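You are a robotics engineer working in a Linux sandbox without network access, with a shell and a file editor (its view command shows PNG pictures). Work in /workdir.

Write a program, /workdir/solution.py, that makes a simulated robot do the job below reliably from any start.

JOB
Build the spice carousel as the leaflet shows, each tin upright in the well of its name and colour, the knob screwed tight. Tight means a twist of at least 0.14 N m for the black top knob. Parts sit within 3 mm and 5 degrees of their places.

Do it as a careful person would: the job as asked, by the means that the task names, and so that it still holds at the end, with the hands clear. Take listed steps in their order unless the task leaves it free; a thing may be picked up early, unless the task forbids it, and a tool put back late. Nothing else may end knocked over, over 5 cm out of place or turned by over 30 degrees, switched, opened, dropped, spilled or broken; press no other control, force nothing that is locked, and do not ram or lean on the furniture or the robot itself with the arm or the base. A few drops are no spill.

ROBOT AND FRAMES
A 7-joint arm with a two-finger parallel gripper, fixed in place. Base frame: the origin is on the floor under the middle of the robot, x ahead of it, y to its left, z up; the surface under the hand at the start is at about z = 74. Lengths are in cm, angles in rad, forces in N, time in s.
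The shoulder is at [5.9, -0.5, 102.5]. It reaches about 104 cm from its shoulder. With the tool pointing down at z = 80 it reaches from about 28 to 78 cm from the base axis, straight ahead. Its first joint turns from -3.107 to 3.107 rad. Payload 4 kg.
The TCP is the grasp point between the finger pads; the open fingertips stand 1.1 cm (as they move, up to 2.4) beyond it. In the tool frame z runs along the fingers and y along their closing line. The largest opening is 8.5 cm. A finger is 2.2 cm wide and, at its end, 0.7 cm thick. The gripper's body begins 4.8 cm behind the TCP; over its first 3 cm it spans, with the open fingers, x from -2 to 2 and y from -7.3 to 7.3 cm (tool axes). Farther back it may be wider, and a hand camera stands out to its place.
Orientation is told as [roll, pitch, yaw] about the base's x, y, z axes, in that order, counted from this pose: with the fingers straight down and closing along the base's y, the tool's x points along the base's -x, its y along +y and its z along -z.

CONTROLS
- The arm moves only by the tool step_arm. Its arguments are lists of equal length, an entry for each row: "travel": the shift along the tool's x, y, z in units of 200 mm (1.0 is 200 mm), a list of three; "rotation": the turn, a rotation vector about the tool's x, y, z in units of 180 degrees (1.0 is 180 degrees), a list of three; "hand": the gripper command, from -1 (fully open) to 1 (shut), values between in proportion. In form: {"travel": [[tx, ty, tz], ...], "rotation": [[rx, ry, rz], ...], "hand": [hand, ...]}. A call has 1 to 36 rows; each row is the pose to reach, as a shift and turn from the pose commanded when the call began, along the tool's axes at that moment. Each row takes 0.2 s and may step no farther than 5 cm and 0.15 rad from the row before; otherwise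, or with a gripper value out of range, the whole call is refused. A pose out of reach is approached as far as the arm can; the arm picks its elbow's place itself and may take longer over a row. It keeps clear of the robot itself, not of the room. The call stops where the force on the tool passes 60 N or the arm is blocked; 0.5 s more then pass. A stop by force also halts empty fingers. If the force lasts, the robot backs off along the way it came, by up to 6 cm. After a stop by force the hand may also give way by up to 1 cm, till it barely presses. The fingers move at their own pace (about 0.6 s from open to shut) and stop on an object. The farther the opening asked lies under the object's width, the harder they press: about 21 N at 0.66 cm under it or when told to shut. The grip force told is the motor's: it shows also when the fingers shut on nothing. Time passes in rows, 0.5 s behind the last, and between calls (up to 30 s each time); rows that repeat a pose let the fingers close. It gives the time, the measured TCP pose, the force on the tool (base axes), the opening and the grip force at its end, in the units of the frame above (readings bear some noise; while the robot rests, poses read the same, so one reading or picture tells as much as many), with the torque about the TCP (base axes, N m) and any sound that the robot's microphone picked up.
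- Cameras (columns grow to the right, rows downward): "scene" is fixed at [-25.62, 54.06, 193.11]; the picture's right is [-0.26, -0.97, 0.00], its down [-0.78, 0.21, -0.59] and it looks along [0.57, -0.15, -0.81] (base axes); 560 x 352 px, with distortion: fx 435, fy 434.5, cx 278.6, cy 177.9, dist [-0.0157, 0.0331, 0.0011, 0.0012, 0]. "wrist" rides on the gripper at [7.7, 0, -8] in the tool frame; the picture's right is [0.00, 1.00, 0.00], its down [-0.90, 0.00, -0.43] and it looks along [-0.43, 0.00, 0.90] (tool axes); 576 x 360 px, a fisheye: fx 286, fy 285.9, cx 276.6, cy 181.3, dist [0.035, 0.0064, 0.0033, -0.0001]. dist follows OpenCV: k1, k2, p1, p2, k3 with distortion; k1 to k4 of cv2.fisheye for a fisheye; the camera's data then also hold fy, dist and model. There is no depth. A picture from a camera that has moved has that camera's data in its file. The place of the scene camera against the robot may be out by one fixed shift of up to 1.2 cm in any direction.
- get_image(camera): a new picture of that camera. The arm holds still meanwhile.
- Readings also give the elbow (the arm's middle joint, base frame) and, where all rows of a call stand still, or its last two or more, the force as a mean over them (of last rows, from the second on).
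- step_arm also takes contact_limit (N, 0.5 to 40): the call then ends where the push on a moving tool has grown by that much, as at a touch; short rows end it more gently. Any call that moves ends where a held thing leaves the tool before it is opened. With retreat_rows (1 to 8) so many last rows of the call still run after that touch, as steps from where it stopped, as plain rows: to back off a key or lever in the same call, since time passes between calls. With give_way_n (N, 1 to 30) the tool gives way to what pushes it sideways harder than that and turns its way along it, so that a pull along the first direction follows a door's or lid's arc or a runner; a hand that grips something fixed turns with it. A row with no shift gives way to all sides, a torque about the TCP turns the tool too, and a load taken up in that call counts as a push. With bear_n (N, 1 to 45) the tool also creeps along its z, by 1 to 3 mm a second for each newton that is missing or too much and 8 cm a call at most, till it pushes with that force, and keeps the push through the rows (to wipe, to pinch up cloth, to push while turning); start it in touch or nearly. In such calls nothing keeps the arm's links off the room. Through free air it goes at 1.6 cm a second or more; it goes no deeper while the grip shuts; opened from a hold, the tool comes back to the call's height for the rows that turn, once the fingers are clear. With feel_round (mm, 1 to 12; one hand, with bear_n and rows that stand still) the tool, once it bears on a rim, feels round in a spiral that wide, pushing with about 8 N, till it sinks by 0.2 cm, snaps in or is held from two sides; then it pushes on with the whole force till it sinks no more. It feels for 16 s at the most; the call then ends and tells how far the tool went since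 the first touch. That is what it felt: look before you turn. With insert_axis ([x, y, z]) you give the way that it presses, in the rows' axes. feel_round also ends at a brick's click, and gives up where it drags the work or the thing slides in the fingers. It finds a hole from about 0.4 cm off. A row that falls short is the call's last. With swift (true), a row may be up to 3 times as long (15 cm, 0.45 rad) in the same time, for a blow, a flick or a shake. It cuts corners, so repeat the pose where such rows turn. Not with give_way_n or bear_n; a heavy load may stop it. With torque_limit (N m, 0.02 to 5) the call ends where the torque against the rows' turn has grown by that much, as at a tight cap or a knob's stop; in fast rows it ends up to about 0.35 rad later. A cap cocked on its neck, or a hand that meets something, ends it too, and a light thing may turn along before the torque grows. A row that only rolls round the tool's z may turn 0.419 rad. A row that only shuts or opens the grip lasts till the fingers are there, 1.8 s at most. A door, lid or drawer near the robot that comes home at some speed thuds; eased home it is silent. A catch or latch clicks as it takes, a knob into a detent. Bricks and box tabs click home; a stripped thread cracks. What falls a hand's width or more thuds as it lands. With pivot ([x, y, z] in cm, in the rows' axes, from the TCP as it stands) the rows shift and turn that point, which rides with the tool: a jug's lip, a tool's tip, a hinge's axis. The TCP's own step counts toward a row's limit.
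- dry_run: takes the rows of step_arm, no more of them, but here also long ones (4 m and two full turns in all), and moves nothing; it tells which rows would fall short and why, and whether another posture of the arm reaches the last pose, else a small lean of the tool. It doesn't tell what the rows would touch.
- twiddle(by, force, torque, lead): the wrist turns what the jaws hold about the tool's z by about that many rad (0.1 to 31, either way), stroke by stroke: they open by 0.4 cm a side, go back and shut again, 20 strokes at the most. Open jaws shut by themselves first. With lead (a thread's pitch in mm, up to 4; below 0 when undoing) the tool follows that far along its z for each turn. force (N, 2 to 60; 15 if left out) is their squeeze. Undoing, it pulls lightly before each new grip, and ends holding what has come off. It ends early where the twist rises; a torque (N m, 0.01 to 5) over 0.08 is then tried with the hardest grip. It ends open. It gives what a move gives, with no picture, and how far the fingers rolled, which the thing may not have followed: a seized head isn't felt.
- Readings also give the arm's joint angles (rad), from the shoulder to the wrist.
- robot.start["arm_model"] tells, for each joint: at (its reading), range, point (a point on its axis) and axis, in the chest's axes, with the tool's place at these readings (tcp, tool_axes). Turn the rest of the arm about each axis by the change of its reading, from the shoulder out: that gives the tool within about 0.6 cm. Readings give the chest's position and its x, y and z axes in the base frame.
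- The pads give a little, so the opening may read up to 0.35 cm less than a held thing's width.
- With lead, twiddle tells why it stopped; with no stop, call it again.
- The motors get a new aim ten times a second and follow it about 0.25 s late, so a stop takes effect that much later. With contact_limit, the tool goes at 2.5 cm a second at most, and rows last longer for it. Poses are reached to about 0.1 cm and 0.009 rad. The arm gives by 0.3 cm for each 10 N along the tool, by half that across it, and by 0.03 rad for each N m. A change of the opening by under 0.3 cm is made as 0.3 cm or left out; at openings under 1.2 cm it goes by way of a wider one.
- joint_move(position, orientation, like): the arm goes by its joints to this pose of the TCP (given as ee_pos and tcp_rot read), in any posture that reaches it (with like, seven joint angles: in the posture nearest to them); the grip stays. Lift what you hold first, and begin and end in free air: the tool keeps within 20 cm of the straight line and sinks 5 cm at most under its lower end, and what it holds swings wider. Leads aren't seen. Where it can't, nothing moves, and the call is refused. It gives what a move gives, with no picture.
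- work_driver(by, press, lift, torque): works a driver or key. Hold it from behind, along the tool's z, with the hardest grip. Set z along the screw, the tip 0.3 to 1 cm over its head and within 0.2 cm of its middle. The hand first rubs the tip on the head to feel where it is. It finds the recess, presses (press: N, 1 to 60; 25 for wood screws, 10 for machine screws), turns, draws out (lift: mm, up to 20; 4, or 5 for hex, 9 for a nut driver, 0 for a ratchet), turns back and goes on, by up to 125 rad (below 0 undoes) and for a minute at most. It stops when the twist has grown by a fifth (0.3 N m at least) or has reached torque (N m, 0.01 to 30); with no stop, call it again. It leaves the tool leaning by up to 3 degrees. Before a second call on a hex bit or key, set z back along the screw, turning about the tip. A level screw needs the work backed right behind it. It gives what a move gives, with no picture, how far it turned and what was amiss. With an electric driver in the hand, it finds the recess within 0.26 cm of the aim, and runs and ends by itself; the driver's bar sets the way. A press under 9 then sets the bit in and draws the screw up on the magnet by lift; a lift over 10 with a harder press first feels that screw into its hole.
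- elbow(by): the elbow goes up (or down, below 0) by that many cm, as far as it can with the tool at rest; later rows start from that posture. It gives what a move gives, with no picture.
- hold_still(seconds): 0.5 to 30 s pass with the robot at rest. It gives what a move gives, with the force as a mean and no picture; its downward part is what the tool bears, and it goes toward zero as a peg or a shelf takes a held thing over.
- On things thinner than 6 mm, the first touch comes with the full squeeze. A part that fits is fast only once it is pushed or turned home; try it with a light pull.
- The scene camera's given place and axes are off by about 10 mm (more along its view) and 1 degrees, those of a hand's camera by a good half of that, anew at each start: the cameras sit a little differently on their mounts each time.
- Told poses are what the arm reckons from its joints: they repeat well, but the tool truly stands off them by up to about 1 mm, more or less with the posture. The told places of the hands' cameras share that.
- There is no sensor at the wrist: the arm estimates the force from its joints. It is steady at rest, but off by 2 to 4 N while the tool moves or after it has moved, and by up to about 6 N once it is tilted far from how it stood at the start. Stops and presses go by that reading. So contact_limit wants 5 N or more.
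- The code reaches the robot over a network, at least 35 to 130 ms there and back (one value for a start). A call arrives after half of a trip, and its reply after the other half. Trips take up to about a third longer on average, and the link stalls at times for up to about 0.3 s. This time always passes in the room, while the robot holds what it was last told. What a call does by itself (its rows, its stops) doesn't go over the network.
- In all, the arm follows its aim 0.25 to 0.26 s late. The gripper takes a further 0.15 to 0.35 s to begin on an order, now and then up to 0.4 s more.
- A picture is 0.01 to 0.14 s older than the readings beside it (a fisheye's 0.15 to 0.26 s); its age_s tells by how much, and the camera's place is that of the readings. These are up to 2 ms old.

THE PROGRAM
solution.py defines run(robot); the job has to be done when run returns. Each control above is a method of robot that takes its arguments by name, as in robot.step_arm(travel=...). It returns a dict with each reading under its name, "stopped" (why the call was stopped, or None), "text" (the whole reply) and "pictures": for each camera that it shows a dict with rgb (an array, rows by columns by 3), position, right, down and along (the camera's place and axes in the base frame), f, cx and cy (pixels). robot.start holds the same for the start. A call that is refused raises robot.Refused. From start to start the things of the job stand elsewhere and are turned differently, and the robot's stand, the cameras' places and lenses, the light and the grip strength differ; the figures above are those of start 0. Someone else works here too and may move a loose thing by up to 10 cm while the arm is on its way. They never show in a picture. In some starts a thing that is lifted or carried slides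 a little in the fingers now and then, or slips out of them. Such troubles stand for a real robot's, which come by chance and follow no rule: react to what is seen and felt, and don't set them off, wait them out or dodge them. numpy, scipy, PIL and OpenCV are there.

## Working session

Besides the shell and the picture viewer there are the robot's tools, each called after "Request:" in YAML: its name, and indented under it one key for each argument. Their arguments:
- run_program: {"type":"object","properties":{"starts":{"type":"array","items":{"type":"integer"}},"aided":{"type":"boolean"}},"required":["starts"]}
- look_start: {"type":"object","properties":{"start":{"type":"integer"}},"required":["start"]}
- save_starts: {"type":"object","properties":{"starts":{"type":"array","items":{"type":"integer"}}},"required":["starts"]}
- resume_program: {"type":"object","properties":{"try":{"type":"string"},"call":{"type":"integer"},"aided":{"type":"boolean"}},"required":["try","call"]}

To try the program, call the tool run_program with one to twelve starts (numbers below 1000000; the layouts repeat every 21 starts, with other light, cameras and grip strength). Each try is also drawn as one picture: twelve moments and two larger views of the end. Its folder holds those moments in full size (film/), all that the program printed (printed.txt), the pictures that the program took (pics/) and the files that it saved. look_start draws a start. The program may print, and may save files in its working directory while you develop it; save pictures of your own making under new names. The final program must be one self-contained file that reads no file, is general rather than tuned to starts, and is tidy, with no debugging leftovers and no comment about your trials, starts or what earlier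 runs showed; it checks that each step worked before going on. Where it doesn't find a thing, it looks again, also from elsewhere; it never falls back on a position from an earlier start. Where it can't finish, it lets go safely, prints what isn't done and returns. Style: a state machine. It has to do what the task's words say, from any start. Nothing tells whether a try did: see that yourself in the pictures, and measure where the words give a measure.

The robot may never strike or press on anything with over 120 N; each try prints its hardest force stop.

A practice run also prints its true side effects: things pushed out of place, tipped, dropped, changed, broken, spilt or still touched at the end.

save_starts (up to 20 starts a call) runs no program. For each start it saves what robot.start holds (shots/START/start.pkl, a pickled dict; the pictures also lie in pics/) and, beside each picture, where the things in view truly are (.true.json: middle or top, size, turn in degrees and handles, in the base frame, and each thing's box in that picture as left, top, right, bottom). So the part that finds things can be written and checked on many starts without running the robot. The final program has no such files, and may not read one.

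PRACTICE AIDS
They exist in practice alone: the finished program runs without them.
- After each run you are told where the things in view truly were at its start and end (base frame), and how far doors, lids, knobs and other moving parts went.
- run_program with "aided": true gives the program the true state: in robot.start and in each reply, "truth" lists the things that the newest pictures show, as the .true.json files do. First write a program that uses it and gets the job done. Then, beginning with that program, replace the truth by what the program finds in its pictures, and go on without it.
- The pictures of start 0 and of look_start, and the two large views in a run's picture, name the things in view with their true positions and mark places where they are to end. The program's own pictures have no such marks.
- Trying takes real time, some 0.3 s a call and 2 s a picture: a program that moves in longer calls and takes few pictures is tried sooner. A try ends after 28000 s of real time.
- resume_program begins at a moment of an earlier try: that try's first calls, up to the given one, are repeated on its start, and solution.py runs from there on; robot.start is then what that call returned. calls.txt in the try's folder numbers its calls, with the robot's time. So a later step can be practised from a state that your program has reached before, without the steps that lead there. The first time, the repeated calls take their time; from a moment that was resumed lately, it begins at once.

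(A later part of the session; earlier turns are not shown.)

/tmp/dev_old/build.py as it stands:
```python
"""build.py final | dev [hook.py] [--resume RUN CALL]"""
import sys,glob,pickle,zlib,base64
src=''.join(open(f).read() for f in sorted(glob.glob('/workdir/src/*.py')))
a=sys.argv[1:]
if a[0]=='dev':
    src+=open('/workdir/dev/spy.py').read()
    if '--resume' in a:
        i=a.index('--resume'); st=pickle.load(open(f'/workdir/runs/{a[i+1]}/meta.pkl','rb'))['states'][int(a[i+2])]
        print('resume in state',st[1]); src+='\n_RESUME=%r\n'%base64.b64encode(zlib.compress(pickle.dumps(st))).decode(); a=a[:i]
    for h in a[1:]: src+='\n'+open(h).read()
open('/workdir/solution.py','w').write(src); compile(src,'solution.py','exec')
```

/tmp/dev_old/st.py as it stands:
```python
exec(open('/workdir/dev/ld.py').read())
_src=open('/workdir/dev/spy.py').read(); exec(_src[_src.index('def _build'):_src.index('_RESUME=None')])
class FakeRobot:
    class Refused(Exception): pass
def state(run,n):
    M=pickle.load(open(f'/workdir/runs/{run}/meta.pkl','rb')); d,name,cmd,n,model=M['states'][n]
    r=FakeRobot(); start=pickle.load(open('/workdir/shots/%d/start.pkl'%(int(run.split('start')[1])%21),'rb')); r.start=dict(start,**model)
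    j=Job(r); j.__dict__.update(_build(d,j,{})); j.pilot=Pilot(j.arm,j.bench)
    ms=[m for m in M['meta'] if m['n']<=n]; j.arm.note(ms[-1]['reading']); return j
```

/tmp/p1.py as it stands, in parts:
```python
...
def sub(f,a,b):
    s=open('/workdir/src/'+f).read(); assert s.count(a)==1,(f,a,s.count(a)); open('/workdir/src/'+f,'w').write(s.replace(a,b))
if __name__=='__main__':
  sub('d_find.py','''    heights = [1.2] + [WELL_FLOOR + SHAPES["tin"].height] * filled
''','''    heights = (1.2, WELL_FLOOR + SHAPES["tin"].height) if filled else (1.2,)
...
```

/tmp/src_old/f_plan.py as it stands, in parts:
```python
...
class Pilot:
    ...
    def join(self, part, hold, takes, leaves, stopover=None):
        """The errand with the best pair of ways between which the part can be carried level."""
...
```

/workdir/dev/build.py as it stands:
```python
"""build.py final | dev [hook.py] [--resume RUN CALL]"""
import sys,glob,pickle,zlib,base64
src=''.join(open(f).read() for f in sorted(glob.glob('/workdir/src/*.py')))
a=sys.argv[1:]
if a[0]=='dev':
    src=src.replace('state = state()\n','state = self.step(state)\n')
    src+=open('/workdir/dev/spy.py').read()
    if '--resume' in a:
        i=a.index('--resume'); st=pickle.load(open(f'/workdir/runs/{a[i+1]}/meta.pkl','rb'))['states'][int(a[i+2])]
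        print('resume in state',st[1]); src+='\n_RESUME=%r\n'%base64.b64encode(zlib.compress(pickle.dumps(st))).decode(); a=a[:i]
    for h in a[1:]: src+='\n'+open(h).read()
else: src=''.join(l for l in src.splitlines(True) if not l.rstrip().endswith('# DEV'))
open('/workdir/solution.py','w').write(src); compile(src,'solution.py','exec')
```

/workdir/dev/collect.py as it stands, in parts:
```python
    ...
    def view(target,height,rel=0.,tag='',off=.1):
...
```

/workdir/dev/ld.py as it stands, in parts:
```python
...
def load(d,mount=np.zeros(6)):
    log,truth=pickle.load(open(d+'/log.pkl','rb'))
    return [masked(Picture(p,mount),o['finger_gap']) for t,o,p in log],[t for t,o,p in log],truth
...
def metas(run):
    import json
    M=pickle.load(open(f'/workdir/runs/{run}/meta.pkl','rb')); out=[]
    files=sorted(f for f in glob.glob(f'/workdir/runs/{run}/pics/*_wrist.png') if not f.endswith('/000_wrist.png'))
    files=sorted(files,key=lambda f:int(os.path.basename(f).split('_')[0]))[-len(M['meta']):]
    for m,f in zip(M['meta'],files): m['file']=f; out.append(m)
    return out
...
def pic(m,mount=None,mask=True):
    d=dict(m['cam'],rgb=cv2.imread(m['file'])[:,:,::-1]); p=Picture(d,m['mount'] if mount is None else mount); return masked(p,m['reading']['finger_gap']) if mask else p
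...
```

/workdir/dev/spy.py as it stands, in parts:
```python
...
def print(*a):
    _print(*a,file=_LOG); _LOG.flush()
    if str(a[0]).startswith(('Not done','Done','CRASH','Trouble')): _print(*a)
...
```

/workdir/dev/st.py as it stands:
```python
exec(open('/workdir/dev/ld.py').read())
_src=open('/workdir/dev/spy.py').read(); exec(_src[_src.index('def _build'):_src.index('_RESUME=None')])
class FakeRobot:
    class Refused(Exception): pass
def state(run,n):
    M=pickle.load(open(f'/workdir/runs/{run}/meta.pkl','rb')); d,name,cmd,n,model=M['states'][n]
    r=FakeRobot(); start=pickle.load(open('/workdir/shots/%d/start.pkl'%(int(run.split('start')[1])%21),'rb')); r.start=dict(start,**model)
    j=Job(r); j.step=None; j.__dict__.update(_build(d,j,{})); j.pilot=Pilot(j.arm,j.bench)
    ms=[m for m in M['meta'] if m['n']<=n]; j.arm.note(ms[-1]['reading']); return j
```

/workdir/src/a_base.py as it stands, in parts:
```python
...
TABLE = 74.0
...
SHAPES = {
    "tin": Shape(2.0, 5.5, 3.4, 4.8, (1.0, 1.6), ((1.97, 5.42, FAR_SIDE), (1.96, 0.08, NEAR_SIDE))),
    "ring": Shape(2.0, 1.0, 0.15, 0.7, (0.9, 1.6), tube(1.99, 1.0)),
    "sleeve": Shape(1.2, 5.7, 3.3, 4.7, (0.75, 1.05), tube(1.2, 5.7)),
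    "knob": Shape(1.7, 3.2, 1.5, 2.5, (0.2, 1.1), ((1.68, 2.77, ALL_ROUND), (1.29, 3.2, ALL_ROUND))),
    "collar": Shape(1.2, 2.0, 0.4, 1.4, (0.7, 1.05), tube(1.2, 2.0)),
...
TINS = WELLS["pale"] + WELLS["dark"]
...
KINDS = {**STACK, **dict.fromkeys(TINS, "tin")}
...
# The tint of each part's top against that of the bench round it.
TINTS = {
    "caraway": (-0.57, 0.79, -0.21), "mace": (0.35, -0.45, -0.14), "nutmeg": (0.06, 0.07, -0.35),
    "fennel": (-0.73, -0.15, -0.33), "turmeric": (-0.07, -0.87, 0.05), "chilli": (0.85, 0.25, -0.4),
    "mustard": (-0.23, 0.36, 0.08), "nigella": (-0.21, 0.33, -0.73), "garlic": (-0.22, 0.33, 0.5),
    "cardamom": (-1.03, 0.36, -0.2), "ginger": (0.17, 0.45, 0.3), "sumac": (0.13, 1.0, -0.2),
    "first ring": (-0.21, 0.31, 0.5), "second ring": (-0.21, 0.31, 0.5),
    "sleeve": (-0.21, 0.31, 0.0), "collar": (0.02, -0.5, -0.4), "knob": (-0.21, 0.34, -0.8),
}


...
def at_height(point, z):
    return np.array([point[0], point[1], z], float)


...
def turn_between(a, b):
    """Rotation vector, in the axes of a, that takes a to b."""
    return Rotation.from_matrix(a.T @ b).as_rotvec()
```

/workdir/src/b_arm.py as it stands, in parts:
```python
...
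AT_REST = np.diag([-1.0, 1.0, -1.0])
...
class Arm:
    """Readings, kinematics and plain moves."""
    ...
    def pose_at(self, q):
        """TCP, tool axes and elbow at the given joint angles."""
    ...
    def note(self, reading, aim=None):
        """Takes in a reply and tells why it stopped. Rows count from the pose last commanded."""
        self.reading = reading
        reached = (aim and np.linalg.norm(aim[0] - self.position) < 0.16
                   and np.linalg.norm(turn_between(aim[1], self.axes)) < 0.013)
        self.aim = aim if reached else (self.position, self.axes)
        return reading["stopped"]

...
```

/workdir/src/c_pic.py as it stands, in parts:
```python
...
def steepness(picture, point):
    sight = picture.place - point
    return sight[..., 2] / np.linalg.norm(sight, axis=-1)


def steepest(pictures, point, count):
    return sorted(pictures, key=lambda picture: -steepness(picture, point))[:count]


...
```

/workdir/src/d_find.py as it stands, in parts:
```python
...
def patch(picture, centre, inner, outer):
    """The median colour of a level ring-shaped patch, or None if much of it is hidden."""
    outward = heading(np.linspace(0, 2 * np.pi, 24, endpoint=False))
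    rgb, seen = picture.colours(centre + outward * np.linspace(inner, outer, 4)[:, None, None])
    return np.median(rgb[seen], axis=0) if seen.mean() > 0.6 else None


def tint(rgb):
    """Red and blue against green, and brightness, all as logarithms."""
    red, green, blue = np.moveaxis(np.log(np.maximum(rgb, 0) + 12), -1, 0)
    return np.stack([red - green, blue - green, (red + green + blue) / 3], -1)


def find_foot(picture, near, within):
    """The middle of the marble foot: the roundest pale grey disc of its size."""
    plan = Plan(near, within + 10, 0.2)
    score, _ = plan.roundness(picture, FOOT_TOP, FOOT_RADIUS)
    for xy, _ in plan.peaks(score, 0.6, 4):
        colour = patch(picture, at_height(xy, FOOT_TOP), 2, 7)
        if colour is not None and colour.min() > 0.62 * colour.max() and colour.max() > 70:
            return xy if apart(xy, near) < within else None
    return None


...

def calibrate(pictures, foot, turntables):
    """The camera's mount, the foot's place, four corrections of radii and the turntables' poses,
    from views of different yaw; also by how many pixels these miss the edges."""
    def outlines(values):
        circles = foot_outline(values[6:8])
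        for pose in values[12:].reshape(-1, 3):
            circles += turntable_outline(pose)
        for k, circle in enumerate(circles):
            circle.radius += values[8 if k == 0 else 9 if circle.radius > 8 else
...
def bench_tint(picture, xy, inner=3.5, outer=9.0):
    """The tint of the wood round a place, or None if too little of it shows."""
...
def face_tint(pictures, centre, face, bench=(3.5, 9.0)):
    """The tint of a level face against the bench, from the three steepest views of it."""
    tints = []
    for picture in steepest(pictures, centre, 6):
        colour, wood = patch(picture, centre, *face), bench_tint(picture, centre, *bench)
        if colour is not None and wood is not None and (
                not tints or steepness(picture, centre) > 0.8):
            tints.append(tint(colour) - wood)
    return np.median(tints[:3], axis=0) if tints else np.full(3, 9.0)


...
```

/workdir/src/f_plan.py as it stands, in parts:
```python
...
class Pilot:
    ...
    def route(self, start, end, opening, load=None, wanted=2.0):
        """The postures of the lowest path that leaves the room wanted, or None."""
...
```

View /workdir/v/a.png

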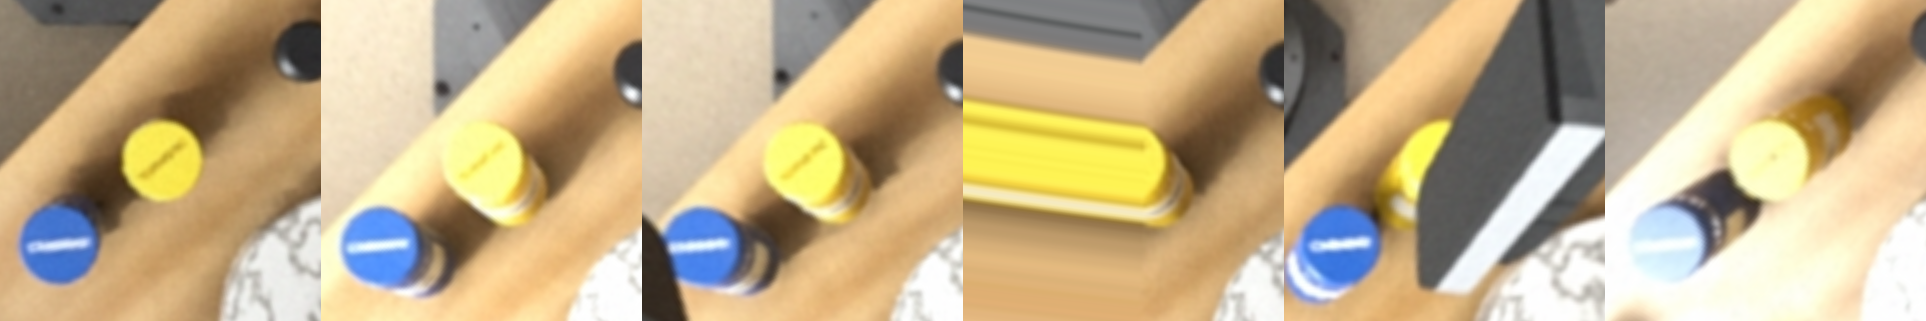

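```bash
cd /workdir; cat > /tmp/t6.py <<'E'
exec(open('/workdir/dev/ld.py').read())
import json
out={}
for run in sorted(os.listdir('runs')):
    if not os.path.exists(f'runs/{run}/meta.pkl'): continue
    try: ms=metas(run)
    except Exception as e: print(run,'x'); continue
    s=int(run.split('start')[1])
    if s in out or not ms or ms[0]['state']!='find_foot' : continue
    first=[]
    for m in ms:
        if m['state'] not in('find_foot','calibrate','survey'): break
        first.append(m)
    nxt=ms[len(first)] if len(ms)>len(first) else None
    if nxt is None: continue
    sur=[m for m in first if m['state']!='find_foot'][:12]
    pics=[pic(m,nxt['mount']) for m in sur]; rec={}
    for n,v in nxt['parts'].items():
        if KINDS[n]=='turntable' or v[0] is None: continue
        sh=SHAPES[KINDS[n]]; c=at_height(v[0],TABLE+sh.height); L=[]
        for p in steepest(pics,c,8):
            col,w=patch(p,c,*sh.face),bench_tint(p,c)
            if col is not None and w is not None: L.append((steepness(p,c),col,w))
        rec[n]=L
    out[s]=rec; print(run,len(rec))
pickle.dump(out,open('/tmp/tints.pkl','wb'))
E
python3 /tmp/t6.py; cat > /tmp/t7.py <<'E'
exec(open('/workdir/dev/ld.py').read())
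D=pickle.load(open('/tmp/tints.pkl','rb'))
def cand(L,k=6): return [(s,c,tint(c)-w) for i,(s,c,w) in enumerate(L[:k]) if i==0 or s>.8]
S={'med3':lambda L:np.median([t for _,_,t in cand(L)[:3]],0),
 'first':lambda L:cand(L)[0][2],
 'darkest':lambda L:min(cand(L),key=lambda x:x[1].min())[2],
 'darkrel':lambda L:min(cand(L),key=lambda x:x[2][2])[2],
 'dark2':lambda L:np.mean([t for _,_,t in sorted(cand(L),key=lambda x:x[1].sum())[:2]],0),
 'darksum':lambda L:min(cand(L),key=lambda x:x[1].sum())[2]}
for k,f in S.items():
    T={n:np.array([f(D[s][n]) for s in D if n in D[s]]) for n in TINS+('first ring','sleeve','collar','knob')}
    ref={n:np.median(T[n],0) for n in T}
    g=lambda t,n:np.linalg.norm((t-ref[n])*[1,1,.6])
    own=np.concatenate([[g(t,n) for t in T[n]] for n in TINS]); mar=np.concatenate([[min(g(t,o) for o in TINS if o!=n)-g(t,n) for t in T[n]] for n in TINS])
    print(k,'own',np.percentile(own,[50,90,98,100]),'margin',np.percentile(mar,[0,2,10,50]),{n:round(max(g(t,n) for t in T[n]),2) for n in('first ring','sleeve','collar','knob')})
    if k in('darksum','dark2'): print({n:tuple(float(x) for x in v.round(2)) for n,v in ref.items()})
E
python3 /tmp/t7.py
```

```text
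009_start9 17
013_start1 17
014_start0 17
014_start3 17
017_start4 17
023_start5 17
med3 own [0.05 0.14 0.22 0.48] margin [-0.02  0.12  0.24  0.47] {'first ring': np.float64(0.13), 'sleeve': np.float64(0.21), 'collar': np.float64(0.21), 'knob': np.float64(0.16)}
first own [0.05 0.11 0.19 0.24] margin [0.03 0.17 0.22 0.49] {'first ring': np.float64(0.12), 'sleeve': np.float64(0.14), 'collar': np.float64(0.2), 'knob': np.float64(0.09)}
darkest own [0.04 0.1  0.16 0.3 ] margin [0.02 0.2  0.24 0.52] {'first ring': np.float64(0.11), 'sleeve': np.float64(0.16), 'collar': np.float64(0.21), 'knob': np.float64(0.08)}
darkrel own [0.04 0.1  0.16 0.55] margin [-0.03  0.07  0.22  0.53] {'first ring': np.float64(0.12), 'sleeve': np.float64(0.16), 'collar': np.float64(0.21), 'knob': np.float64(0.09)}
dark2 own [0.05 0.14 0.25 0.39] margin [-0.02  0.14  0.23  0.47] {'first ring': np.float64(0.11), 'sleeve': np.float64(0.18), 'collar': np.float64(0.2), 'knob': np.float64(0.09)}
{'caraway': (-0.6399999856948853, 0.8600000143051147, -0.28999999165534973), 'mace': (0.3499999940395355, -0.4300000071525574, -0.14000000059604645), 'nutmeg': (0.07999999821186066, 0.05999999865889549, -0.36000001430511475), 'fennel': (-0.7699999809265137, -0.17000000178813934, -0.3700000047683716), 'turmeric': (-0.07000000029802322, -0.8899999856948853, 0.05999999865889549), 'chilli': (0.8399999737739563, 0.25, -0.41999998688697815), 'mustard': (-0.23000000417232513, 0.36000001430511475, 0.09000000357627869), 'nigella': (-0.20000000298023224, 0.3400000035762787, -0.800000011920929), 'garlic': (-0.20999999344348907, 0.3100000023841858, 0.5199999809265137), 'cardamom': (-1.0499999523162842, 0.36000001430511475, -0.2199999988079071), 'ginger': (0.1899999976158142, 0.4699999988079071, 0.3100000023841858), 'sumac':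 (0.12999999523162842, 1.0099999904632568, -0.20999999344348907), 'first ring': (-0.20000000298023224, 0.3100000023841858, 0.47999998927116394), 'sleeve': (-0.20999999344348907, 0.30000001192092896, -0.09000000357627869), 'collar': (0.009999999776482582, -0.5099999904632568, -0.5299999713897705), 'knob': (-0.20999999344348907, 0.36000001430511475, -0.9100000262260437)}
darksum own [0.04 0.11 0.19 0.24] margin [0.02 0.2  0.24 0.48] {'first ring': np.float64(0.11), 'sleeve': np.float64(0.16), 'collar': np.float64(0.21), 'knob': np.float64(0.08)}
{'caraway': (-0.6499999761581421, 0.8600000143051147, -0.30000001192092896), 'mace': (0.3499999940395355, -0.4699999988079071, -0.1599999964237213), 'nutmeg': (0.07999999821186066, 0.05999999865889549, -0.36000001430511475), 'fennel': (-0.8199999928474426, -0.20000000298023224, -0.38999998569488525), 'turmeric': (-0.07000000029802322, -0.8600000143051147, 0.05000000074505806), 'chilli': (0.8799999952316284, 0.25, -0.46000000834465027), 'mustard': (-0.23000000417232513, 0.3700000047683716, 0.09000000357627869), 'nigella': (-0.20000000298023224, 0.3400000035762787, -0.8299999833106995), 'garlic': (-0.20999999344348907, 0.3199999928474426, 0.5199999809265137), 'cardamom': (-1.0499999523162842, 0.36000001430511475, -0.23000000417232513), 'ginger': (0.1899999976158142, 0.44999998807907104, 0.28999999165534973), 'sumac': (0.12999999523162842, 1.0, -0.20999999344348907), 'first ring': (-0.20999999344348907, 0.3199999928474426, 0.49000000953674316), 'sleeve': (-0.20000000298023224, 0.28999999165534973, -0.15000000596046448), 'collar': (0.019999999552965164, -0.5199999809265137, -0.550000011920929), 'knob': (-0.20999999344348907, 0.3499999940395355, -0.8999999761581421)}
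```

```bash
cd /workdir; cat >> /tmp/t7.py <<'E'
print()
for s in D:
    for n in ('mustard','garlic','nigella','ginger'):
        print(s,n,' | '.join('%.2f %s %.2f'%(st,c.round().astype(int),t[2]) for st,c,t in cand(D[s][n])))
E
python3 /tmp/t7.py | tail -24
```

```text
9 mustard 0.98 [142 132 128] 0.11 | 0.87 [146 135 132] 0.09 | 0.83 [154 142 138] 0.13
9 garlic 0.96 [254 254 252] 0.49 | 0.94 [254 247 232] 0.57
9 nigella 0.94 [56 49 46] -0.93 | 0.93 [66 60 57] -0.77
9 ginger 0.98 [254 153 168] 0.33 | 0.92 [254 154 168] 0.41 | 0.85 [254 177 192] 0.28 | 0.82 [254 171 184] 0.31
1 mustard 0.97 [114 108 100] 0.10 | 0.93 [112 106  97] 0.03 | 0.85 [112 106  98] -0.01
1 garlic 0.96 [195 185 170] 0.46 | 0.89 [192 182 167] 0.50
1 nigella 0.99 [46 43 40] -0.84 | 0.91 [67 64 60] -0.63
1 ginger 0.99 [203 120 131] 0.31 | 0.90 [212 127 138] 0.30 | 0.87 [192 117 127] 0.28 | 0.86 [206 130 138] 0.30
0 mustard 0.99 [112 115 112] 0.05 | 0.87 [124 127 123] 0.06 | 0.84 [128 132 127] 0.03
0 garlic 0.99 [212 218 208] 0.58 | 0.92 [202 207 197] 0.57 | 0.82 [218 224 213] 0.58
0 nigella 0.98 [57 59 58] -0.75 | 0.91 [56 57 55] -0.81
0 ginger 0.96 [217 143 162] 0.25 | 0.87 [219 143 163] 0.28
3 mustard 0.95 [110 112 113] 0.11 | 0.93 [102 104 105] 0.12 | 0.85 [116 117 116] 0.15
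3 garlic 0.90 [178 180 178] 0.54
3 nigella 0.95 [47 48 50] -0.68 | 0.93 [42 42 43] -0.74 | 0.88 [70 70 70] -0.43 | 0.82 [52 54 56] -0.58
3 ginger 0.97 [181 117 138] 0.32 | 0.92 [186 118 140] 0.34 | 0.85 [173 110 131] 0.30 | 0.85 [178 114 135] 0.33 | 0.82 [190 127 149] 0.29 | 0.81 [196 130 153] 0.30
4 mustard 0.96 [113 108 105] 0.09
4 garlic 0.93 [230 222 220] 0.50 | 0.90 [243 236 233] 0.53
4 nigella 0.98 [44 42 41] -0.81 | 0.93 [46 43 42] -0.82 | 0.91 [55 53 53] -0.68 | 0.89 [47 44 43] -0.76
4 ginger 0.96 [228 139 164] 0.36 | 0.94 [214 134 156] 0.32
5 mustard 0.99 [154 156 157] 0.10
5 garlic 0.99 [252 254 254] 0.32 | 0.90 [254 255 254] 0.23
5 nigella 0.96 [42 40 40] -0.90
5 ginger 0.98 [248 185 212] 0.18
```

```bash
cd /workdir; cp /tmp/p1.py dev/sub.py; python3 - <<'E'
s=open('/workdir/dev/sub.py').read(); open('/workdir/dev/sub.py','w').write(s[:s.index("if __name__")])
exec(open('/workdir/dev/sub.py').read())
sub('d_find.py','''    """The tint of a level face against the bench, from the three steepest views of it."""
    tints = []
    for picture in steepest(pictures, centre, 6):
        colour, wood = patch(picture, centre, *face), bench_tint(picture, centre, *bench)
        if colour is not None and wood is not None and (
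                not tints or steepness(picture, centre) > 0.8):
            tints.append(tint(colour) - wood)
    return np.median(tints[:3], axis=0) if tints else np.full(3, 9.0)
''','''    """The tint of a level face against the bench, from the steep view with the least glare."""
    seen = []
    for picture in steepest(pictures, centre, 6):
        colour, wood = patch(picture, centre, *face), bench_tint(picture, centre, *bench)
        if colour is not None and wood is not None and (not seen or steepness(picture, centre) > 0.8):
            seen.append((colour.sum(), tint(colour) - wood))
    return min(seen, key=lambda view: view[0])[1] if seen else np.full(3, 9.0)
''')
s=open('/workdir/src/a_base.py').read(); a=s.index('TINTS = {'); b=s.index('}\n',a)+2
s=s[:a]+'''TINTS = {
    "caraway": (-0.64, 0.85, -0.29), "mace": (0.35, -0.47, -0.16), "nutmeg": (0.08, 0.06, -0.36),
    "fennel": (-0.8, -0.19, -0.38), "turmeric": (-0.07, -0.86, 0.05), "chilli": (0.87, 0.25, -0.45),
    "mustard": (-0.23, 0.36, 0.07), "nigella": (-0.2, 0.34, -0.8), "garlic": (-0.21, 0.32, 0.48),
    "cardamom": (-1.05, 0.36, -0.23), "ginger": (0.18, 0.45, 0.29), "sumac": (0.13, 1.0, -0.21),
    "first ring": (-0.21, 0.32, 0.48), "second ring": (-0.21, 0.32, 0.48),
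    "sleeve": (-0.2, 0.3, -0.12), "collar": (0.02, -0.5, -0.52), "knob": (-0.21, 0.35, -0.88),
}
'''+s[b:]
open('/workdir/src/a_base.py','w').write(s)
E
sed -i 's/^_st=.*/CARRYING_TILT=3.14/; s/holds=\[Hold.touching.*/holds=[Hold.fallen(sh,l) for l in np.radians([60,50,70])]/' dev/h_lay.py; python3 dev/build.py dev dev/h_lay.py
```

```text
(no output)
```

Request:
run_program:
  starts: [3,5]

```text
start 3: the program ran to its end; ended at 610 s after 378 calls; force stops 0; side effects: spice foot is still touched; picture: runs/024_start3/film.png
truly, at the start (base frame, cm): carousel foot middle [43.3, 19.8, 84.3], turned -40.0 degrees; chilli tin middle [70.8, -14.9, 76.7], turned 134.0 degrees; turmeric tin middle [5.0, 53.5, 76.7], turned -123.0 degrees; fennel tin middle [67.4, -9.2, 76.7], turned -180.0 degrees; nutmeg tin middle [17.1, 39.0, 76.7], turned -145.0 degrees; mace tin middle [21.6, 57.3, 76.7], turned -118.0 degrees; caraway tin middle [55.8, 7.5, 76.7], turned -32.0 degrees; pale wooden turntable middle [35.6, 44.9, 75.8], turned -43.0 degrees; white bearing ring middle [45.3, 60.0, 74.5], turned 113.0 degrees; sumac tin middle [16.1, 30.4, 76.7], turned -38.0 degrees; ginger tin middle [57.3, -0.3, 76.7], turned -129.0 degrees; cardamom tin middle [31.3, 31.0, 76.7], turned 38.0 degrees; garlic tin middle [82.4, 11.2, 76.7], turned -65.0 degrees; nigella tin middle [54.7, -9.7, 76.7], turned -35.0 degrees; mustard tin middle [15.8, 50.0, 76.7], turned -15.0 degrees; dark wooden turntable middle [67.7, 17.2, 75.8], turned -45.0 degrees
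truly, at the end (base frame, cm): carousel foot middle [43.2, 19.7, 84.4], turned -40.0 degrees; chilli tin middle [70.8, -14.9, 76.7], turned 134.0 degrees; turmeric tin middle [5.0, 53.5, 76.7], turned -123.0 degrees; fennel tin middle [67.4, -9.2, 76.7], turned -180.0 degrees; nutmeg tin middle [21.3, 37.6, 76.0], turned -118.0 degrees; mace tin middle [21.1, 53.7, 76.0], turned 17.0 degrees; caraway tin middle [55.8, 7.5, 76.7], turned -32.0 degrees; pale wooden turntable middle [35.6, 44.9, 75.8], turned -43.0 degrees; white bearing ring middle [45.3, 60.0, 74.5], turned 113.0 degrees; sumac tin middle [51.3, 33.7, 76.0], turned 17.0 degrees; ginger tin middle [57.3, -0.3, 76.7], turned -129.0 degrees; cardamom tin middle [31.3, 31.0, 76.7], turned 38.0 degrees; garlic tin middle [73.3, -0.4, 76.0], turned 17.0 degrees; nigella tin middle [47.5, 1.6, 76.0], turned -28.0 degrees; mustard tin middle [13.5, 47.6, 76.0], turned -28.0 degrees; dark wooden turntable middle [67.7, 17.2, 75.8], turned -45.0 degrees
Done in 499 s, 363 calls, fitted 0

start 5: the program ran to its end; ended at 1265 s after 3025 calls; force stops 0; side effects: none; picture: runs/024_start5/film.png
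truly, at the start (base frame, cm): carousel foot middle [49.7, 19.8, 84.3], turned 136.0 degrees; chilli tin middle [75.9, -5.2, 76.7], turned 172.0 degrees; turmeric tin middle [39.9, 8.4, 76.7], turned 130.0 degrees; fennel tin middle [84.7, -2.9, 76.7], turned -138.0 degrees; nutmeg tin middle [26.6, 62.2, 76.7], turned 2.0 degrees; mace tin middle [37.1, 58.3, 76.7], turned -80.0 degrees; caraway tin middle [44.1, 3.1, 76.7], turned 95.0 degrees; pale wooden turntable middle [40.1, 37.3, 75.8], turned -44.0 degrees; white bearing ring middle [17.6, 34.8, 74.5], turned -177.0 degrees; sumac tin middle [7.2, 43.5, 76.7], turned 139.0 degrees; ginger tin middle [78.4, -16.1, 76.7], turned 119.0 degrees; cardamom tin middle [27.4, 50.2, 76.7], turned 1.0 degrees; garlic tin middle [65.9, -15.3, 76.7], turned -154.0 degrees; nigella tin middle [94.6, 1.7, 76.7], turned -54.0 degrees; mustard tin middle [19.6, 56.7, 76.7], turned -157.0 degrees; dark wooden turntable middle [67.5, 10.0, 75.8], turned -47.0 degrees
truly, at the end (base frame, cm): carousel foot middle [49.7, 19.8, 84.3], turned 136.0 degrees; chilli tin middle [75.9, -5.2, 76.7], turned 172.0 degrees; turmeric tin middle [39.9, 8.4, 76.7], turned 130.0 degrees; fennel tin middle [84.7, -2.9, 76.7], turned -138.0 degrees; nutmeg tin middle [15.9, 47.8, 76.0], turned 62.0 degrees; mace tin middle [37.1, 58.3, 76.7], turned -80.0 degrees; caraway tin middle [44.1, 3.1, 76.7], turned 95.0 degrees; pale wooden turntable middle [40.1, 37.3, 75.8], turned -44.0 degrees; white bearing ring middle [17.6, 34.8, 74.5], turned -177.0 degrees; sumac tin middle [7.2, 43.5, 76.7], turned 139.0 degrees; ginger tin middle [78.4, -16.1, 76.7], turned 119.0 degrees; cardamom tin middle [27.4, 50.2, 76.7], turned 1.0 degrees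; garlic tin middle [67.3, -12.2, 76.0], turned -162.0 degrees; nigella tin middle [94.6, 1.7, 76.7], turned -54.0 degrees; mustard tin middle [19.6, 56.7, 76.7], turned -157.0 degrees; dark wooden turntable middle [67.5, 10.0, 75.8], turned -47.0 degrees
CRASH    hand=[self.command] * len(poses), **options), poses[-1])
        ^^^^^^^^^^^^^^^^^^^^^^^^^^^^^^^^^^^^^^^^^^^^
  File "solution.py", line 1607, in call
    try: o=f(**k)
           ~^^^^^
    ~~~~~~~~~^^^^^^^^^^^^^^^^^^^^^^^^^^^^^^^^^^^^^^^^^^^^^^^^^^^^^^^^^^^^^^^^^^^^^^^^^^^^^^^^^^^^
    for chunk in iterable:
                 ^^^^^^^^
    yield from _iterencode_dict(o, _current_indent_level)
    yield from chunks
    yield from chunks
    yield from chunks
    yield buf + _floatstr(value)
                ~~~~~~~~~^^^^^^^
RecursionError: maximum recursion depth exceeded

Done in 861 s, 1066 calls, fitted 0
```

```bash
cd /workdir; grep -v -E "picture" runs/024_start5/log.txt | cut -c1-200 | awk '/REFUSED/{n++} n<12' | tail -32; echo ......; grep -v -E "picture" runs/024_start3/log.txt | cut -c1-200 | tail -32; grep -E "^  (sight|hold|set)|^lay|Trouble" runs/024_start3/log.txt | cut -c1-110
```

```text
   #65 joint_move  t135 [ 64.9  -14.94  86.63] F [0.4 0.8 0.4] gap 5.4 
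  sight garlic [-0.17 -0.07 -0.  ] 37 49
== grasp after #68 ('garlic', 60, 'ferry') 118s
   #70 step_arm {'contact_limit': 7} t140 [ 64.79 -15.07  78.64] F [-1.5  1.6  0.6] gap 5.4 
  sight garlic [-0.01 -0.01  0.  ] 33 49
== carry after #74 ('garlic', 60, 'ferry') 123s
   #75 joint_move  t147 [ 64.76 -15.13  94.25] F [-0.6  0.5 -0.5] gap 3.96 
   #76 joint_move  t151 [ 73.92 -19.7   85.47] F [-0.7  0.5 -0.7] gap 3.96 
   #77 joint_move  t156 [ 68.11 -14.05  94.2 ] F [-1.1 -0.4 -1.3] gap 3.96 
   #78 joint_move  t157 [ 68.17 -14.    85.15] F [-2.2  0.5 -0.6] gap 3.96 
  hold garlic [0.05 0.1  0.  ] 40 49
== set_down after #80 ('garlic', 60, 'ferry') 135s
   #81 step_arm {'contact_limit': 6} t162 [ 68.1  -13.99  77.13] F [-2.1  0.1  1. ] gap 3.96 stopped in row 10: TOUCH
  set -0.05
== choose after #83  140s
lay sumac (array([26.54, 29.2 , 76.  ]), array([-0.3 ,  0.96,  0.  ]))
== reach after #83 ('sumac', 60, 'ferry') 140s
   #85 joint_move  t169 [ 62.22 -12.82 103.06] F [-2.  0.  0.] gap 5.44 
   #86 joint_move  t172 [ 68.12  34.58 105.78] F [-2.   1.5  0.7] gap 5.44 
   #87 joint_move  t175 [ 44.85  65.53 108.  ] F [-1.6 -0.8 -0.2] gap 5.44 
   #88 joint_move  t178 [ 16.89  64.96 104.1 ] F [-1.7  0.8  1.5] gap 5.44 
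   #88 REFUSED joint_move it found no way there; nothing moved
   #88 REFUSED joint_move it found no way there; nothing moved
   #88 REFUSED joint_move it found no way there; nothing moved
   #89 REFUSED joint_move it found no way there; nothing moved
   #90 REFUSED joint_move it found no way there; nothing moved
   #90 REFUSED joint_move it found no way there; nothing moved
   #90 REFUSED joint_move it found no way there; nothing moved
   #91 REFUSED joint_move it found no way there; nothing moved
   #91 REFUSED joint_move it found no way there; nothing moved
   #92 REFUSED joint_move it found no way there; nothing moved
   #92 REFUSED joint_move it found no way there; nothing moved
......
   #279 joint_move  t520 [67.23 29.73 93.9 ] F [0.2 0.  0. ] gap 4.24 
   #282 joint_move  t523 [52.64 37.5  93.93] F [ 0.9 -0.1  0.9] gap 4.24 
   #285 joint_move  t526 [52.18 21.08 93.89] F [0.1 0.3 0.6] gap 4.24 
   #288 joint_move  t529 [57.66 40.93 93.84] F [-0.1 -0.6  1.4] gap 4.24 
   #291 joint_move  t532 [43.47 48.78 93.85] F [0.6 0.7 0.2] gap 4.24 
   #294 joint_move  t535 [42.95 32.03 93.91] F [-0.4  1.3  0.7] gap 4.24 
   #297 joint_move  t539 [64.83 -7.66 93.91] F [-0.7  0.5  0. ] gap 4.24 
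   #300 joint_move  t542 [49.64  0.37 93.84] F [-0.2 -0.9  0.8] gap 4.24 
   #303 joint_move  t544 [ 50.11 -15.48  93.87] F [-0.2  1.3 -0.8] gap 4.24 
   #306 joint_move  t548 [52.92 19.6  93.91] F [ 0.8 -2.4  0.3] gap 4.24 
   #307 joint_move  t551 [29.36 49.65 93.87] F [ 2.4 -1.1  0.9] gap 4.24 
   #310 joint_move  t554 [15.49 57.88 93.82] F [2.2 0.7 1.4] gap 4.24 
   #313 joint_move  t557 [15.35 40.56 93.89] F [2.1 1.7 1.7] gap 4.24 
   #316 joint_move  t559 [28.78 33.94 93.89] F [0.4 1.5 2.2] gap 4.24 
   #319 joint_move  t562 [15.21 41.95 93.87] F [1.4 0.7 1.1] gap 4.24 
   #322 joint_move  t565 [15.5  26.59 94.33] F [1.4 2.4 1.9] gap 4.24 
   #325 joint_move  t568 [21.69 43.5  93.83] F [ 1.1 -0.5  0.9] gap 4.24 
   #328 joint_move  t570 [ 8.03 51.83 93.86] F [2.8 1.  1.6] gap 4.24 
   #331 joint_move  t573 [ 8.08 34.51 93.88] F [0.8 2.2 1.9] gap 4.24 
   #334 joint_move  t576 [ 8.18 34.61 99.85] F [1.5 1.3 0.7] gap 4.24 
   #335 joint_move  t580 [52.79  1.55 99.78] F [-0.2 -0.3  0.3] gap 4.24 
   #336 joint_move  t582 [52.72  1.54 93.81] F [-0.1 -0.3  0.6] gap 4.24 
   #339 joint_move  t584 [37.81  9.17 93.9 ] F [ 1.4 -0.5  0.6] gap 4.24 
   #342 joint_move  t587 [37.89 -6.13 93.88] F [ 0.1  1.7 -0.2] gap 4.24 
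   #345 joint_move  t593 [78.74 -0.27 93.85] F [-0.7  0.1  0.6] gap 4.24 
   #348 joint_move  t596 [63.72  7.85 93.88] F [ 1.3 -0.4  0.2] gap 4.24 
   #351 joint_move  t599 [63.83 -8.31 93.83] F [ 0.8  0.3 -0.1] gap 4.24 
   #354 joint_move  t602 [57.38 31.37 93.87] F [1.  0.2 0.3] gap 4.24 
   #357 joint_move  t605 [43.02 39.1  93.88] F [1.5 0.3 1.2] gap 4.24 
   #360 joint_move  t607 [43.17 39.   96.86] F [ 1.   0.7 -0.2] gap 4.24 
   #361 joint_move  t609 [42.61 22.96 94.17] F [1.9 6.5 3.5] gap 4.16 
Done in 499 s, 363 calls, fitted 0
lay nutmeg (array([23.71, 36.45, 76.  ]), array([-0.88,  0.47,  0.  ]))
  sight nutmeg [-0.03  0.08 -0.  ] 43 50
  sight nutmeg [-0.01 -0.01  0.  ] 43 49
  hold nutmeg [ 0.02  0.11 -0.  ] 27 49
  set -0.08
lay garlic (array([74.09, -2.9 , 76.  ]), array([-0.3 ,  0.96, -0.  ]))
  sight garlic [ 0.07  0.09 -0.  ] 47 49
  sight garlic [-0.01  0.01  0.  ] 42 49
  hold garlic [ 0.02  0.12 -0.  ] 35 49
  set -0.07
lay sumac (array([52.09, 31.1 , 76.  ]), array([-0.3 ,  0.96, -0.  ]))
  sight sumac [-0.05  0.15  0.  ] 39 50
  sight sumac [ 0.   -0.01 -0.  ] 47 49
  hold sumac [0.02 0.05 0.  ] 28 49
  set -0.05
lay mustard (array([11.99, 45.3 , 76.  ]), array([0.47, 0.88, 0.  ]))
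  sight mustard [0.08 0.04 0.  ] 37 50
  sight mustard [-0.02 -0.05  0.  ] 38 50
  hold mustard [ 0.04  0.03 -0.  ] 34 49
  set 0.05
lay nigella (array([45.99, -0.7 , 76.  ]), array([0.47, 0.88, 0.  ]))
  sight nigella [ 0.   -0.09 -0.  ] 39 50
  sight nigella [ 0.04 -0.03 -0.  ] 39 49
  hold nigella [ 0.03  0.14 -0.  ] 30 49
  set -0.04
lay mace (array([20.46, 56.36, 76.  ]), array([ 0.3 , -0.96,  0.  ]))
  sight mace [-0.    0.18  0.  ] 44 49
  sight mace [-0.03 -0.02  0.  ] 42 49
  hold mace [0.03 0.06 0.  ] 33 49
  set 0.03
lay sleeve (array([60.43, 34.45, 75.2 ]), array([ 0.3 , -0.96, -0.  ]))
  sight sleeve [-0.09  0.04 -0.  ] 67 70
  sight sleeve [ 0.01 -0.03 -0.  ] 61 70
  hold sleeve [ 0.06  0.01 -0.  ] 55 70
  set -0.06
lay collar (array([52.23, 44.03, 75.2 ]), array([-0.96, -0.3 , -0.  ]))
  sight collar [-0.03 -0.04 -0.  ] 51 70
  sight collar [-0.03 -0.02  0.  ] 47 69
  hold collar [ 0.01  0.09 -0.  ] 42 68
  set -0.07
lay knob (array([60.8, -7.8, 75.7]), array([-0.96, -0.3 ,  0.  ]))
  sight knob [ 0.02 -0.02 -0.  ] 57 83
  sight knob [-0.    0.02 -0.  ] 62 83
  hold knob [ 0.    0.14 -0.  ] 63 83
  set -0.04
```

View /workdir/runs/024_start3/film.png

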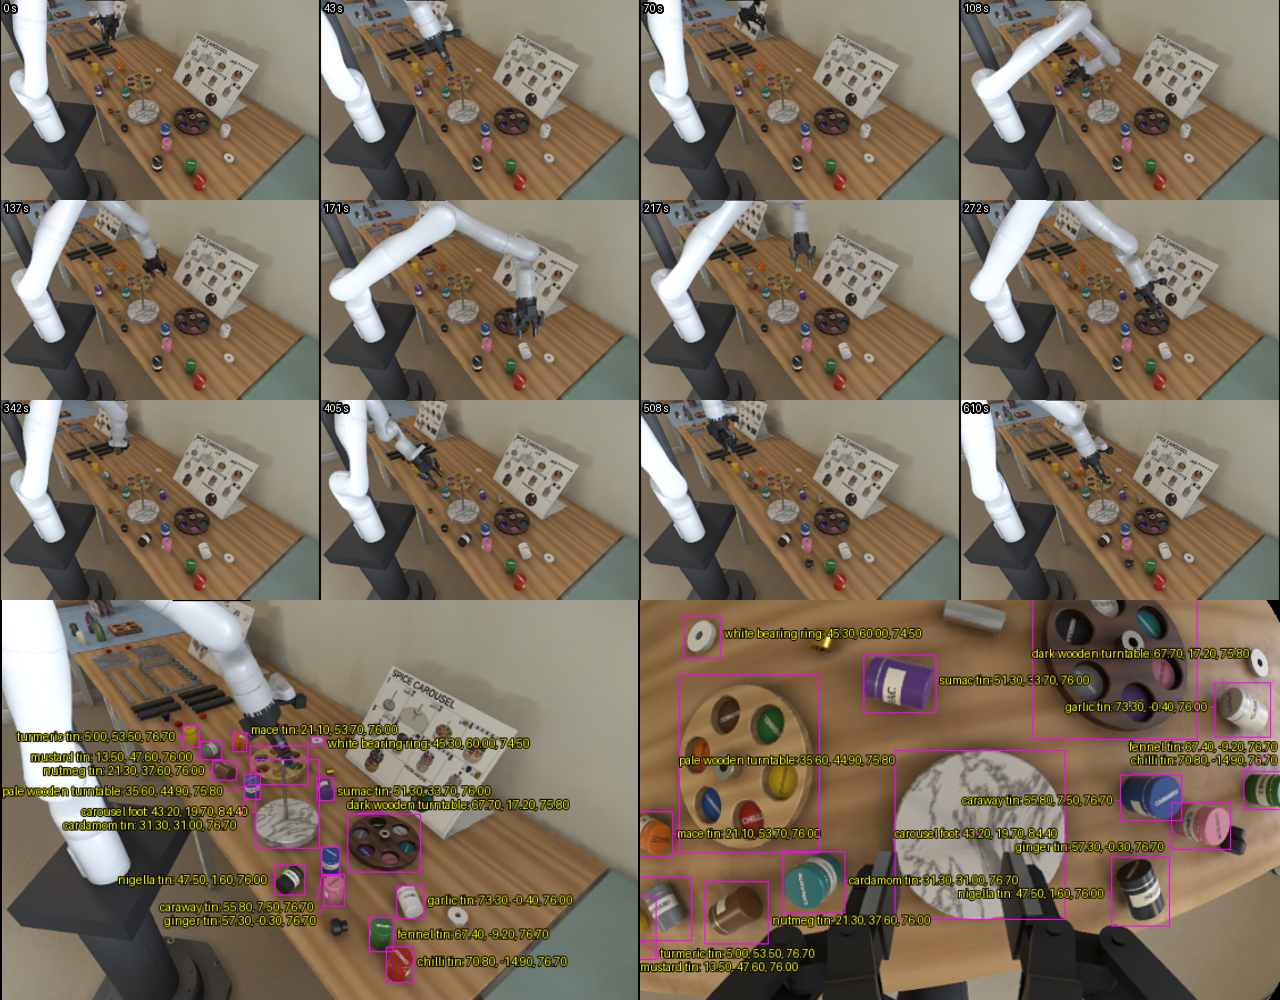

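```bash
cd /workdir; cat > /tmp/t8.py <<'E'
exec(open('/workdir/dev/st.py').read())
j=state('024_start5',83); e=j.errand; P=j.pilot; A=j.arm
print(e.take.above,e.take.room,A.pose_at(e.take.above)); print(A.limits)
path=P.route(A.joints,e.take.above,5.4); print(A.joints)
for q in path: print(q,A.pose_at(q)[0])
print(R if 0 else '')
E
python3 /tmp/t8.py; grep -v picture runs/024_start5/log.txt | grep -n -A60 "#88 joint_move" | grep -v REFUSED | cut -c1-250 | head -20; sed -n 84,100p runs/024_start5/calls.txt
```

```text
[ 2.24  0.74  0.    2.34 -1.49 -1.04  0.07] 3.0 (array([ 6.12, 42.72, 86.66]), array([[ 0.35,  0.71,  0.61],
       [ 0.35, -0.71,  0.61],
       [ 0.87,  0.  , -0.5 ]]), array([-11.65,  22.29, 133.51]))
[[-2.9   2.9 ]
 [-2.05  2.05]
 [-2.9   2.9 ]
 [ 0.18  2.38]
 [-2.9   2.9 ]
 [-1.89  1.89]
 [-2.9   2.9 ]]
[-0.45  1.2  -0.02  0.56 -0.44  1.66 -0.78]
[-0.46  0.9   0.    0.65 -0.48  1.86 -0.85] [ 62.26 -12.82 103.16]
[ 2.24  0.26  0.    2.21 -1.84 -1.1   0.77] [  6.12  42.72 103.16]
[ 2.24  0.74  0.    2.34 -1.49 -1.04  0.07] [ 6.12 42.72 86.66]

62:   #88 joint_move  t178 [ 16.89  64.96 104.1 ] F [-1.7  0.8  1.5] gap 5.44 
84 167.2 s step_arm
85 169.1 s joint_move
86 172.0 s joint_move
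87 174.9 s joint_move
88 177.8 s joint_move
89 179.3 s step_arm
90 181.2 s step_arm
91 183.0 s step_arm
92 184.1 s step_arm
93 185.2 s step_arm
94 186.3 s step_arm
95 187.5 s step_arm
96 188.6 s step_arm
97 189.7 s step_arm
98 190.8 s step_arm
99 191.9 s step_arm
100 193.0 s step_arm
```

View /workdir/runs/024_start5/film.png

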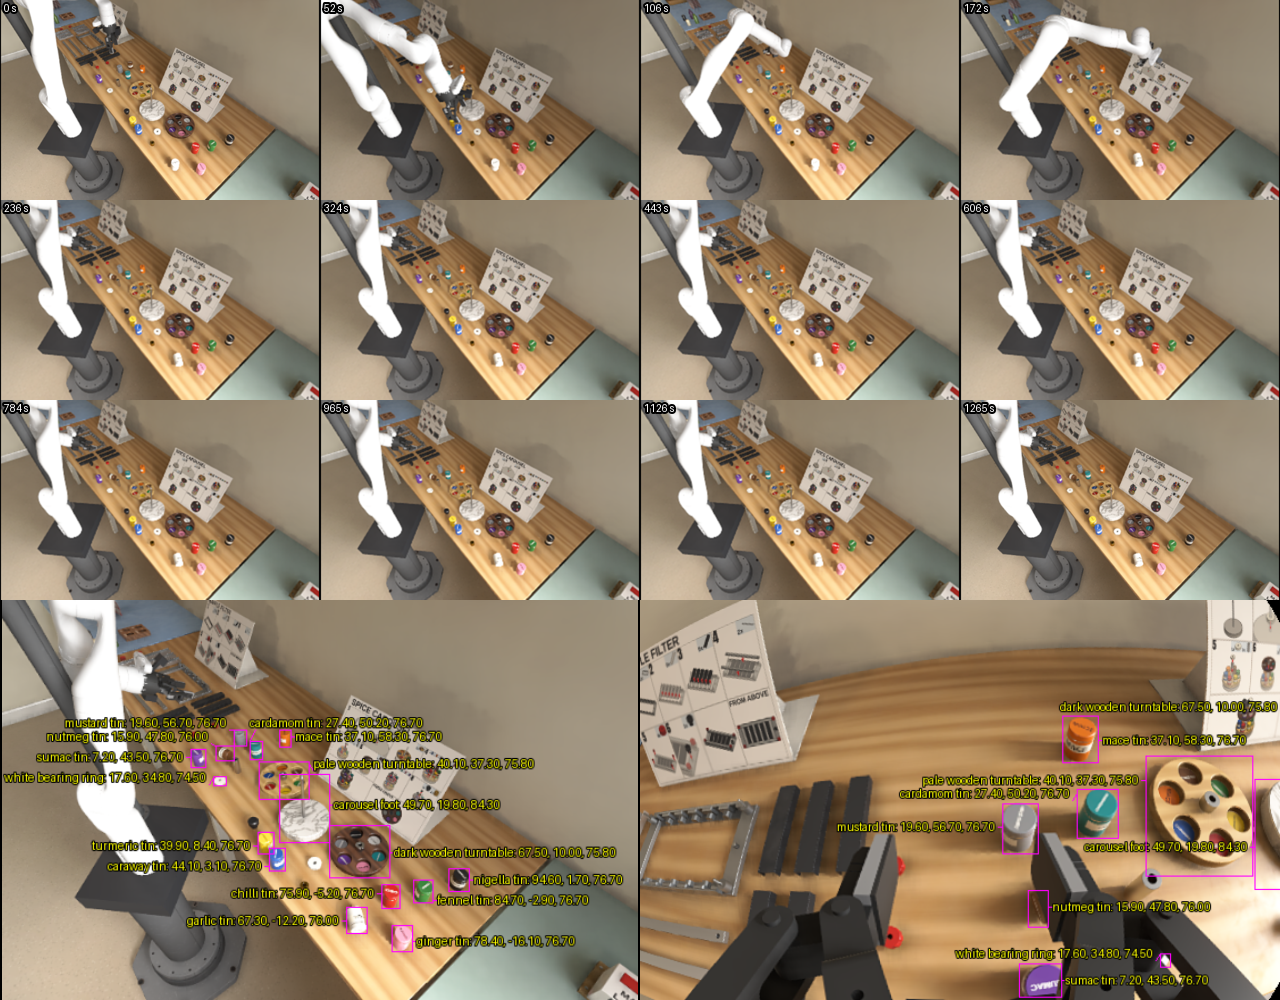

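```bash
cd /workdir; python3 - <<'E'
import pickle,numpy as np
for s in range(21):
    S=pickle.load(open(f'/workdir/shots/{s}/start.pkl','rb')); print(s,np.round(S['pictures']['scene']['position']),S['ee_pos'],end=' | ')
E
cat > dev/h_probe.py <<'E'

def run(robot):
    S=_pk.loads(_zl.decompress(_b64.b64decode(_RESUME)))[4]; robot.start.update(S)
    A=Arm(robot); A.note(robot.hold_still(seconds=.5)); q0=A.joints; _print('at',q0,A.position)
    def jm(q):
        p,ax,el=A.pose_at(np.array(q)); ang=Rotation.from_matrix(ax@AT_REST.T).as_euler('xyz')
        wr=p-A.hand_length*ax[:,2]
        try: A.note(robot.joint_move(position=p.tolist(),orientation=ang.tolist(),like=list(q))); _print('ok ',np.array(q),'got',A.joints,'wrist',wr,'elbow',el); return True
        except robot.Refused as e:
            o,a=A.aim
            r=robot.dry_run(travel=[(a.T@(p-o)/20).tolist()],rotation=[(turn_between(a,ax)/np.pi).tolist()],hand=[0])
            _print('REF',np.array(q),p,'wrist',wr,'elbow',el,str(e)[:60],'|',r['text'][:260].replace('\n',' '))
    end=np.array([2.24,0.26,0.,2.21,-1.84,-1.1,0.77])
    for s in (.1,.2,.3,.5,.7,1): jm(list(q0+(end-q0)*s))
    for q1 in (1.4,1.6,1.8,2.0,2.2): jm([q1,0.5,0,1.5,0,1.1,0])
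E
python3 dev/build.py dev dev/h_probe.py --resume 024_start5 83
```

```text
0 [-26.  54. 193.] [52.56, 14.03, 101.0] | 1 [ 58.  63. 151.] [21.06, -44.42, 101.78] | 2 [ 54. -53. 146.] [26.89, 37.35, 99.76] | 3 [ 62. -54. 147.] [21.79, 44.24, 99.9] | 4 [ 86. -62. 187.] [30.2, 34.64, 104.98] | 5 [ 64. -53. 163.] [25.88, 38.04, 107.42] | 6 [  88. -118.  183.] [29.25, 35.46, 108.69] | 7 [ 85. -62. 148.] [46.14, 18.94, 101.59] | 8 [-30.  37. 159.] [44.97, -9.67, 109.08] | 9 [ 41. -55. 148.] [43.69, 14.36, 101.11] | 10 [ 84. -50. 201.] [45.17, -8.61, 106.76] | 11 [ 81. -30. 175.] [52.32, 3.03, 99.64] | 12 [ -25. -132.  181.] [53.96, 6.22, 98.73] | 13 [-25.  47. 154.] [50.0, -10.11, 102.29] | 14 [ 78. -96. 156.] [50.41, -14.31, 105.12] | 15 [ 26. -53. 148.] [36.74, 27.64, 103.13] | 16 [-33.  35. 149.] [49.69, -9.92, 104.18] | 17 [ 72. -86. 169.] [15.87, 34.11, 109.31] | 18 [-18.  45. 148.] [54.35, -0.55, 98.7] | 19 [ 53. -68. 145.] [39.93, 22.89, 108.8] | 20 [ 42. -65. 141.] [17.36, 39.87, 108.17] | resume in state reach
```

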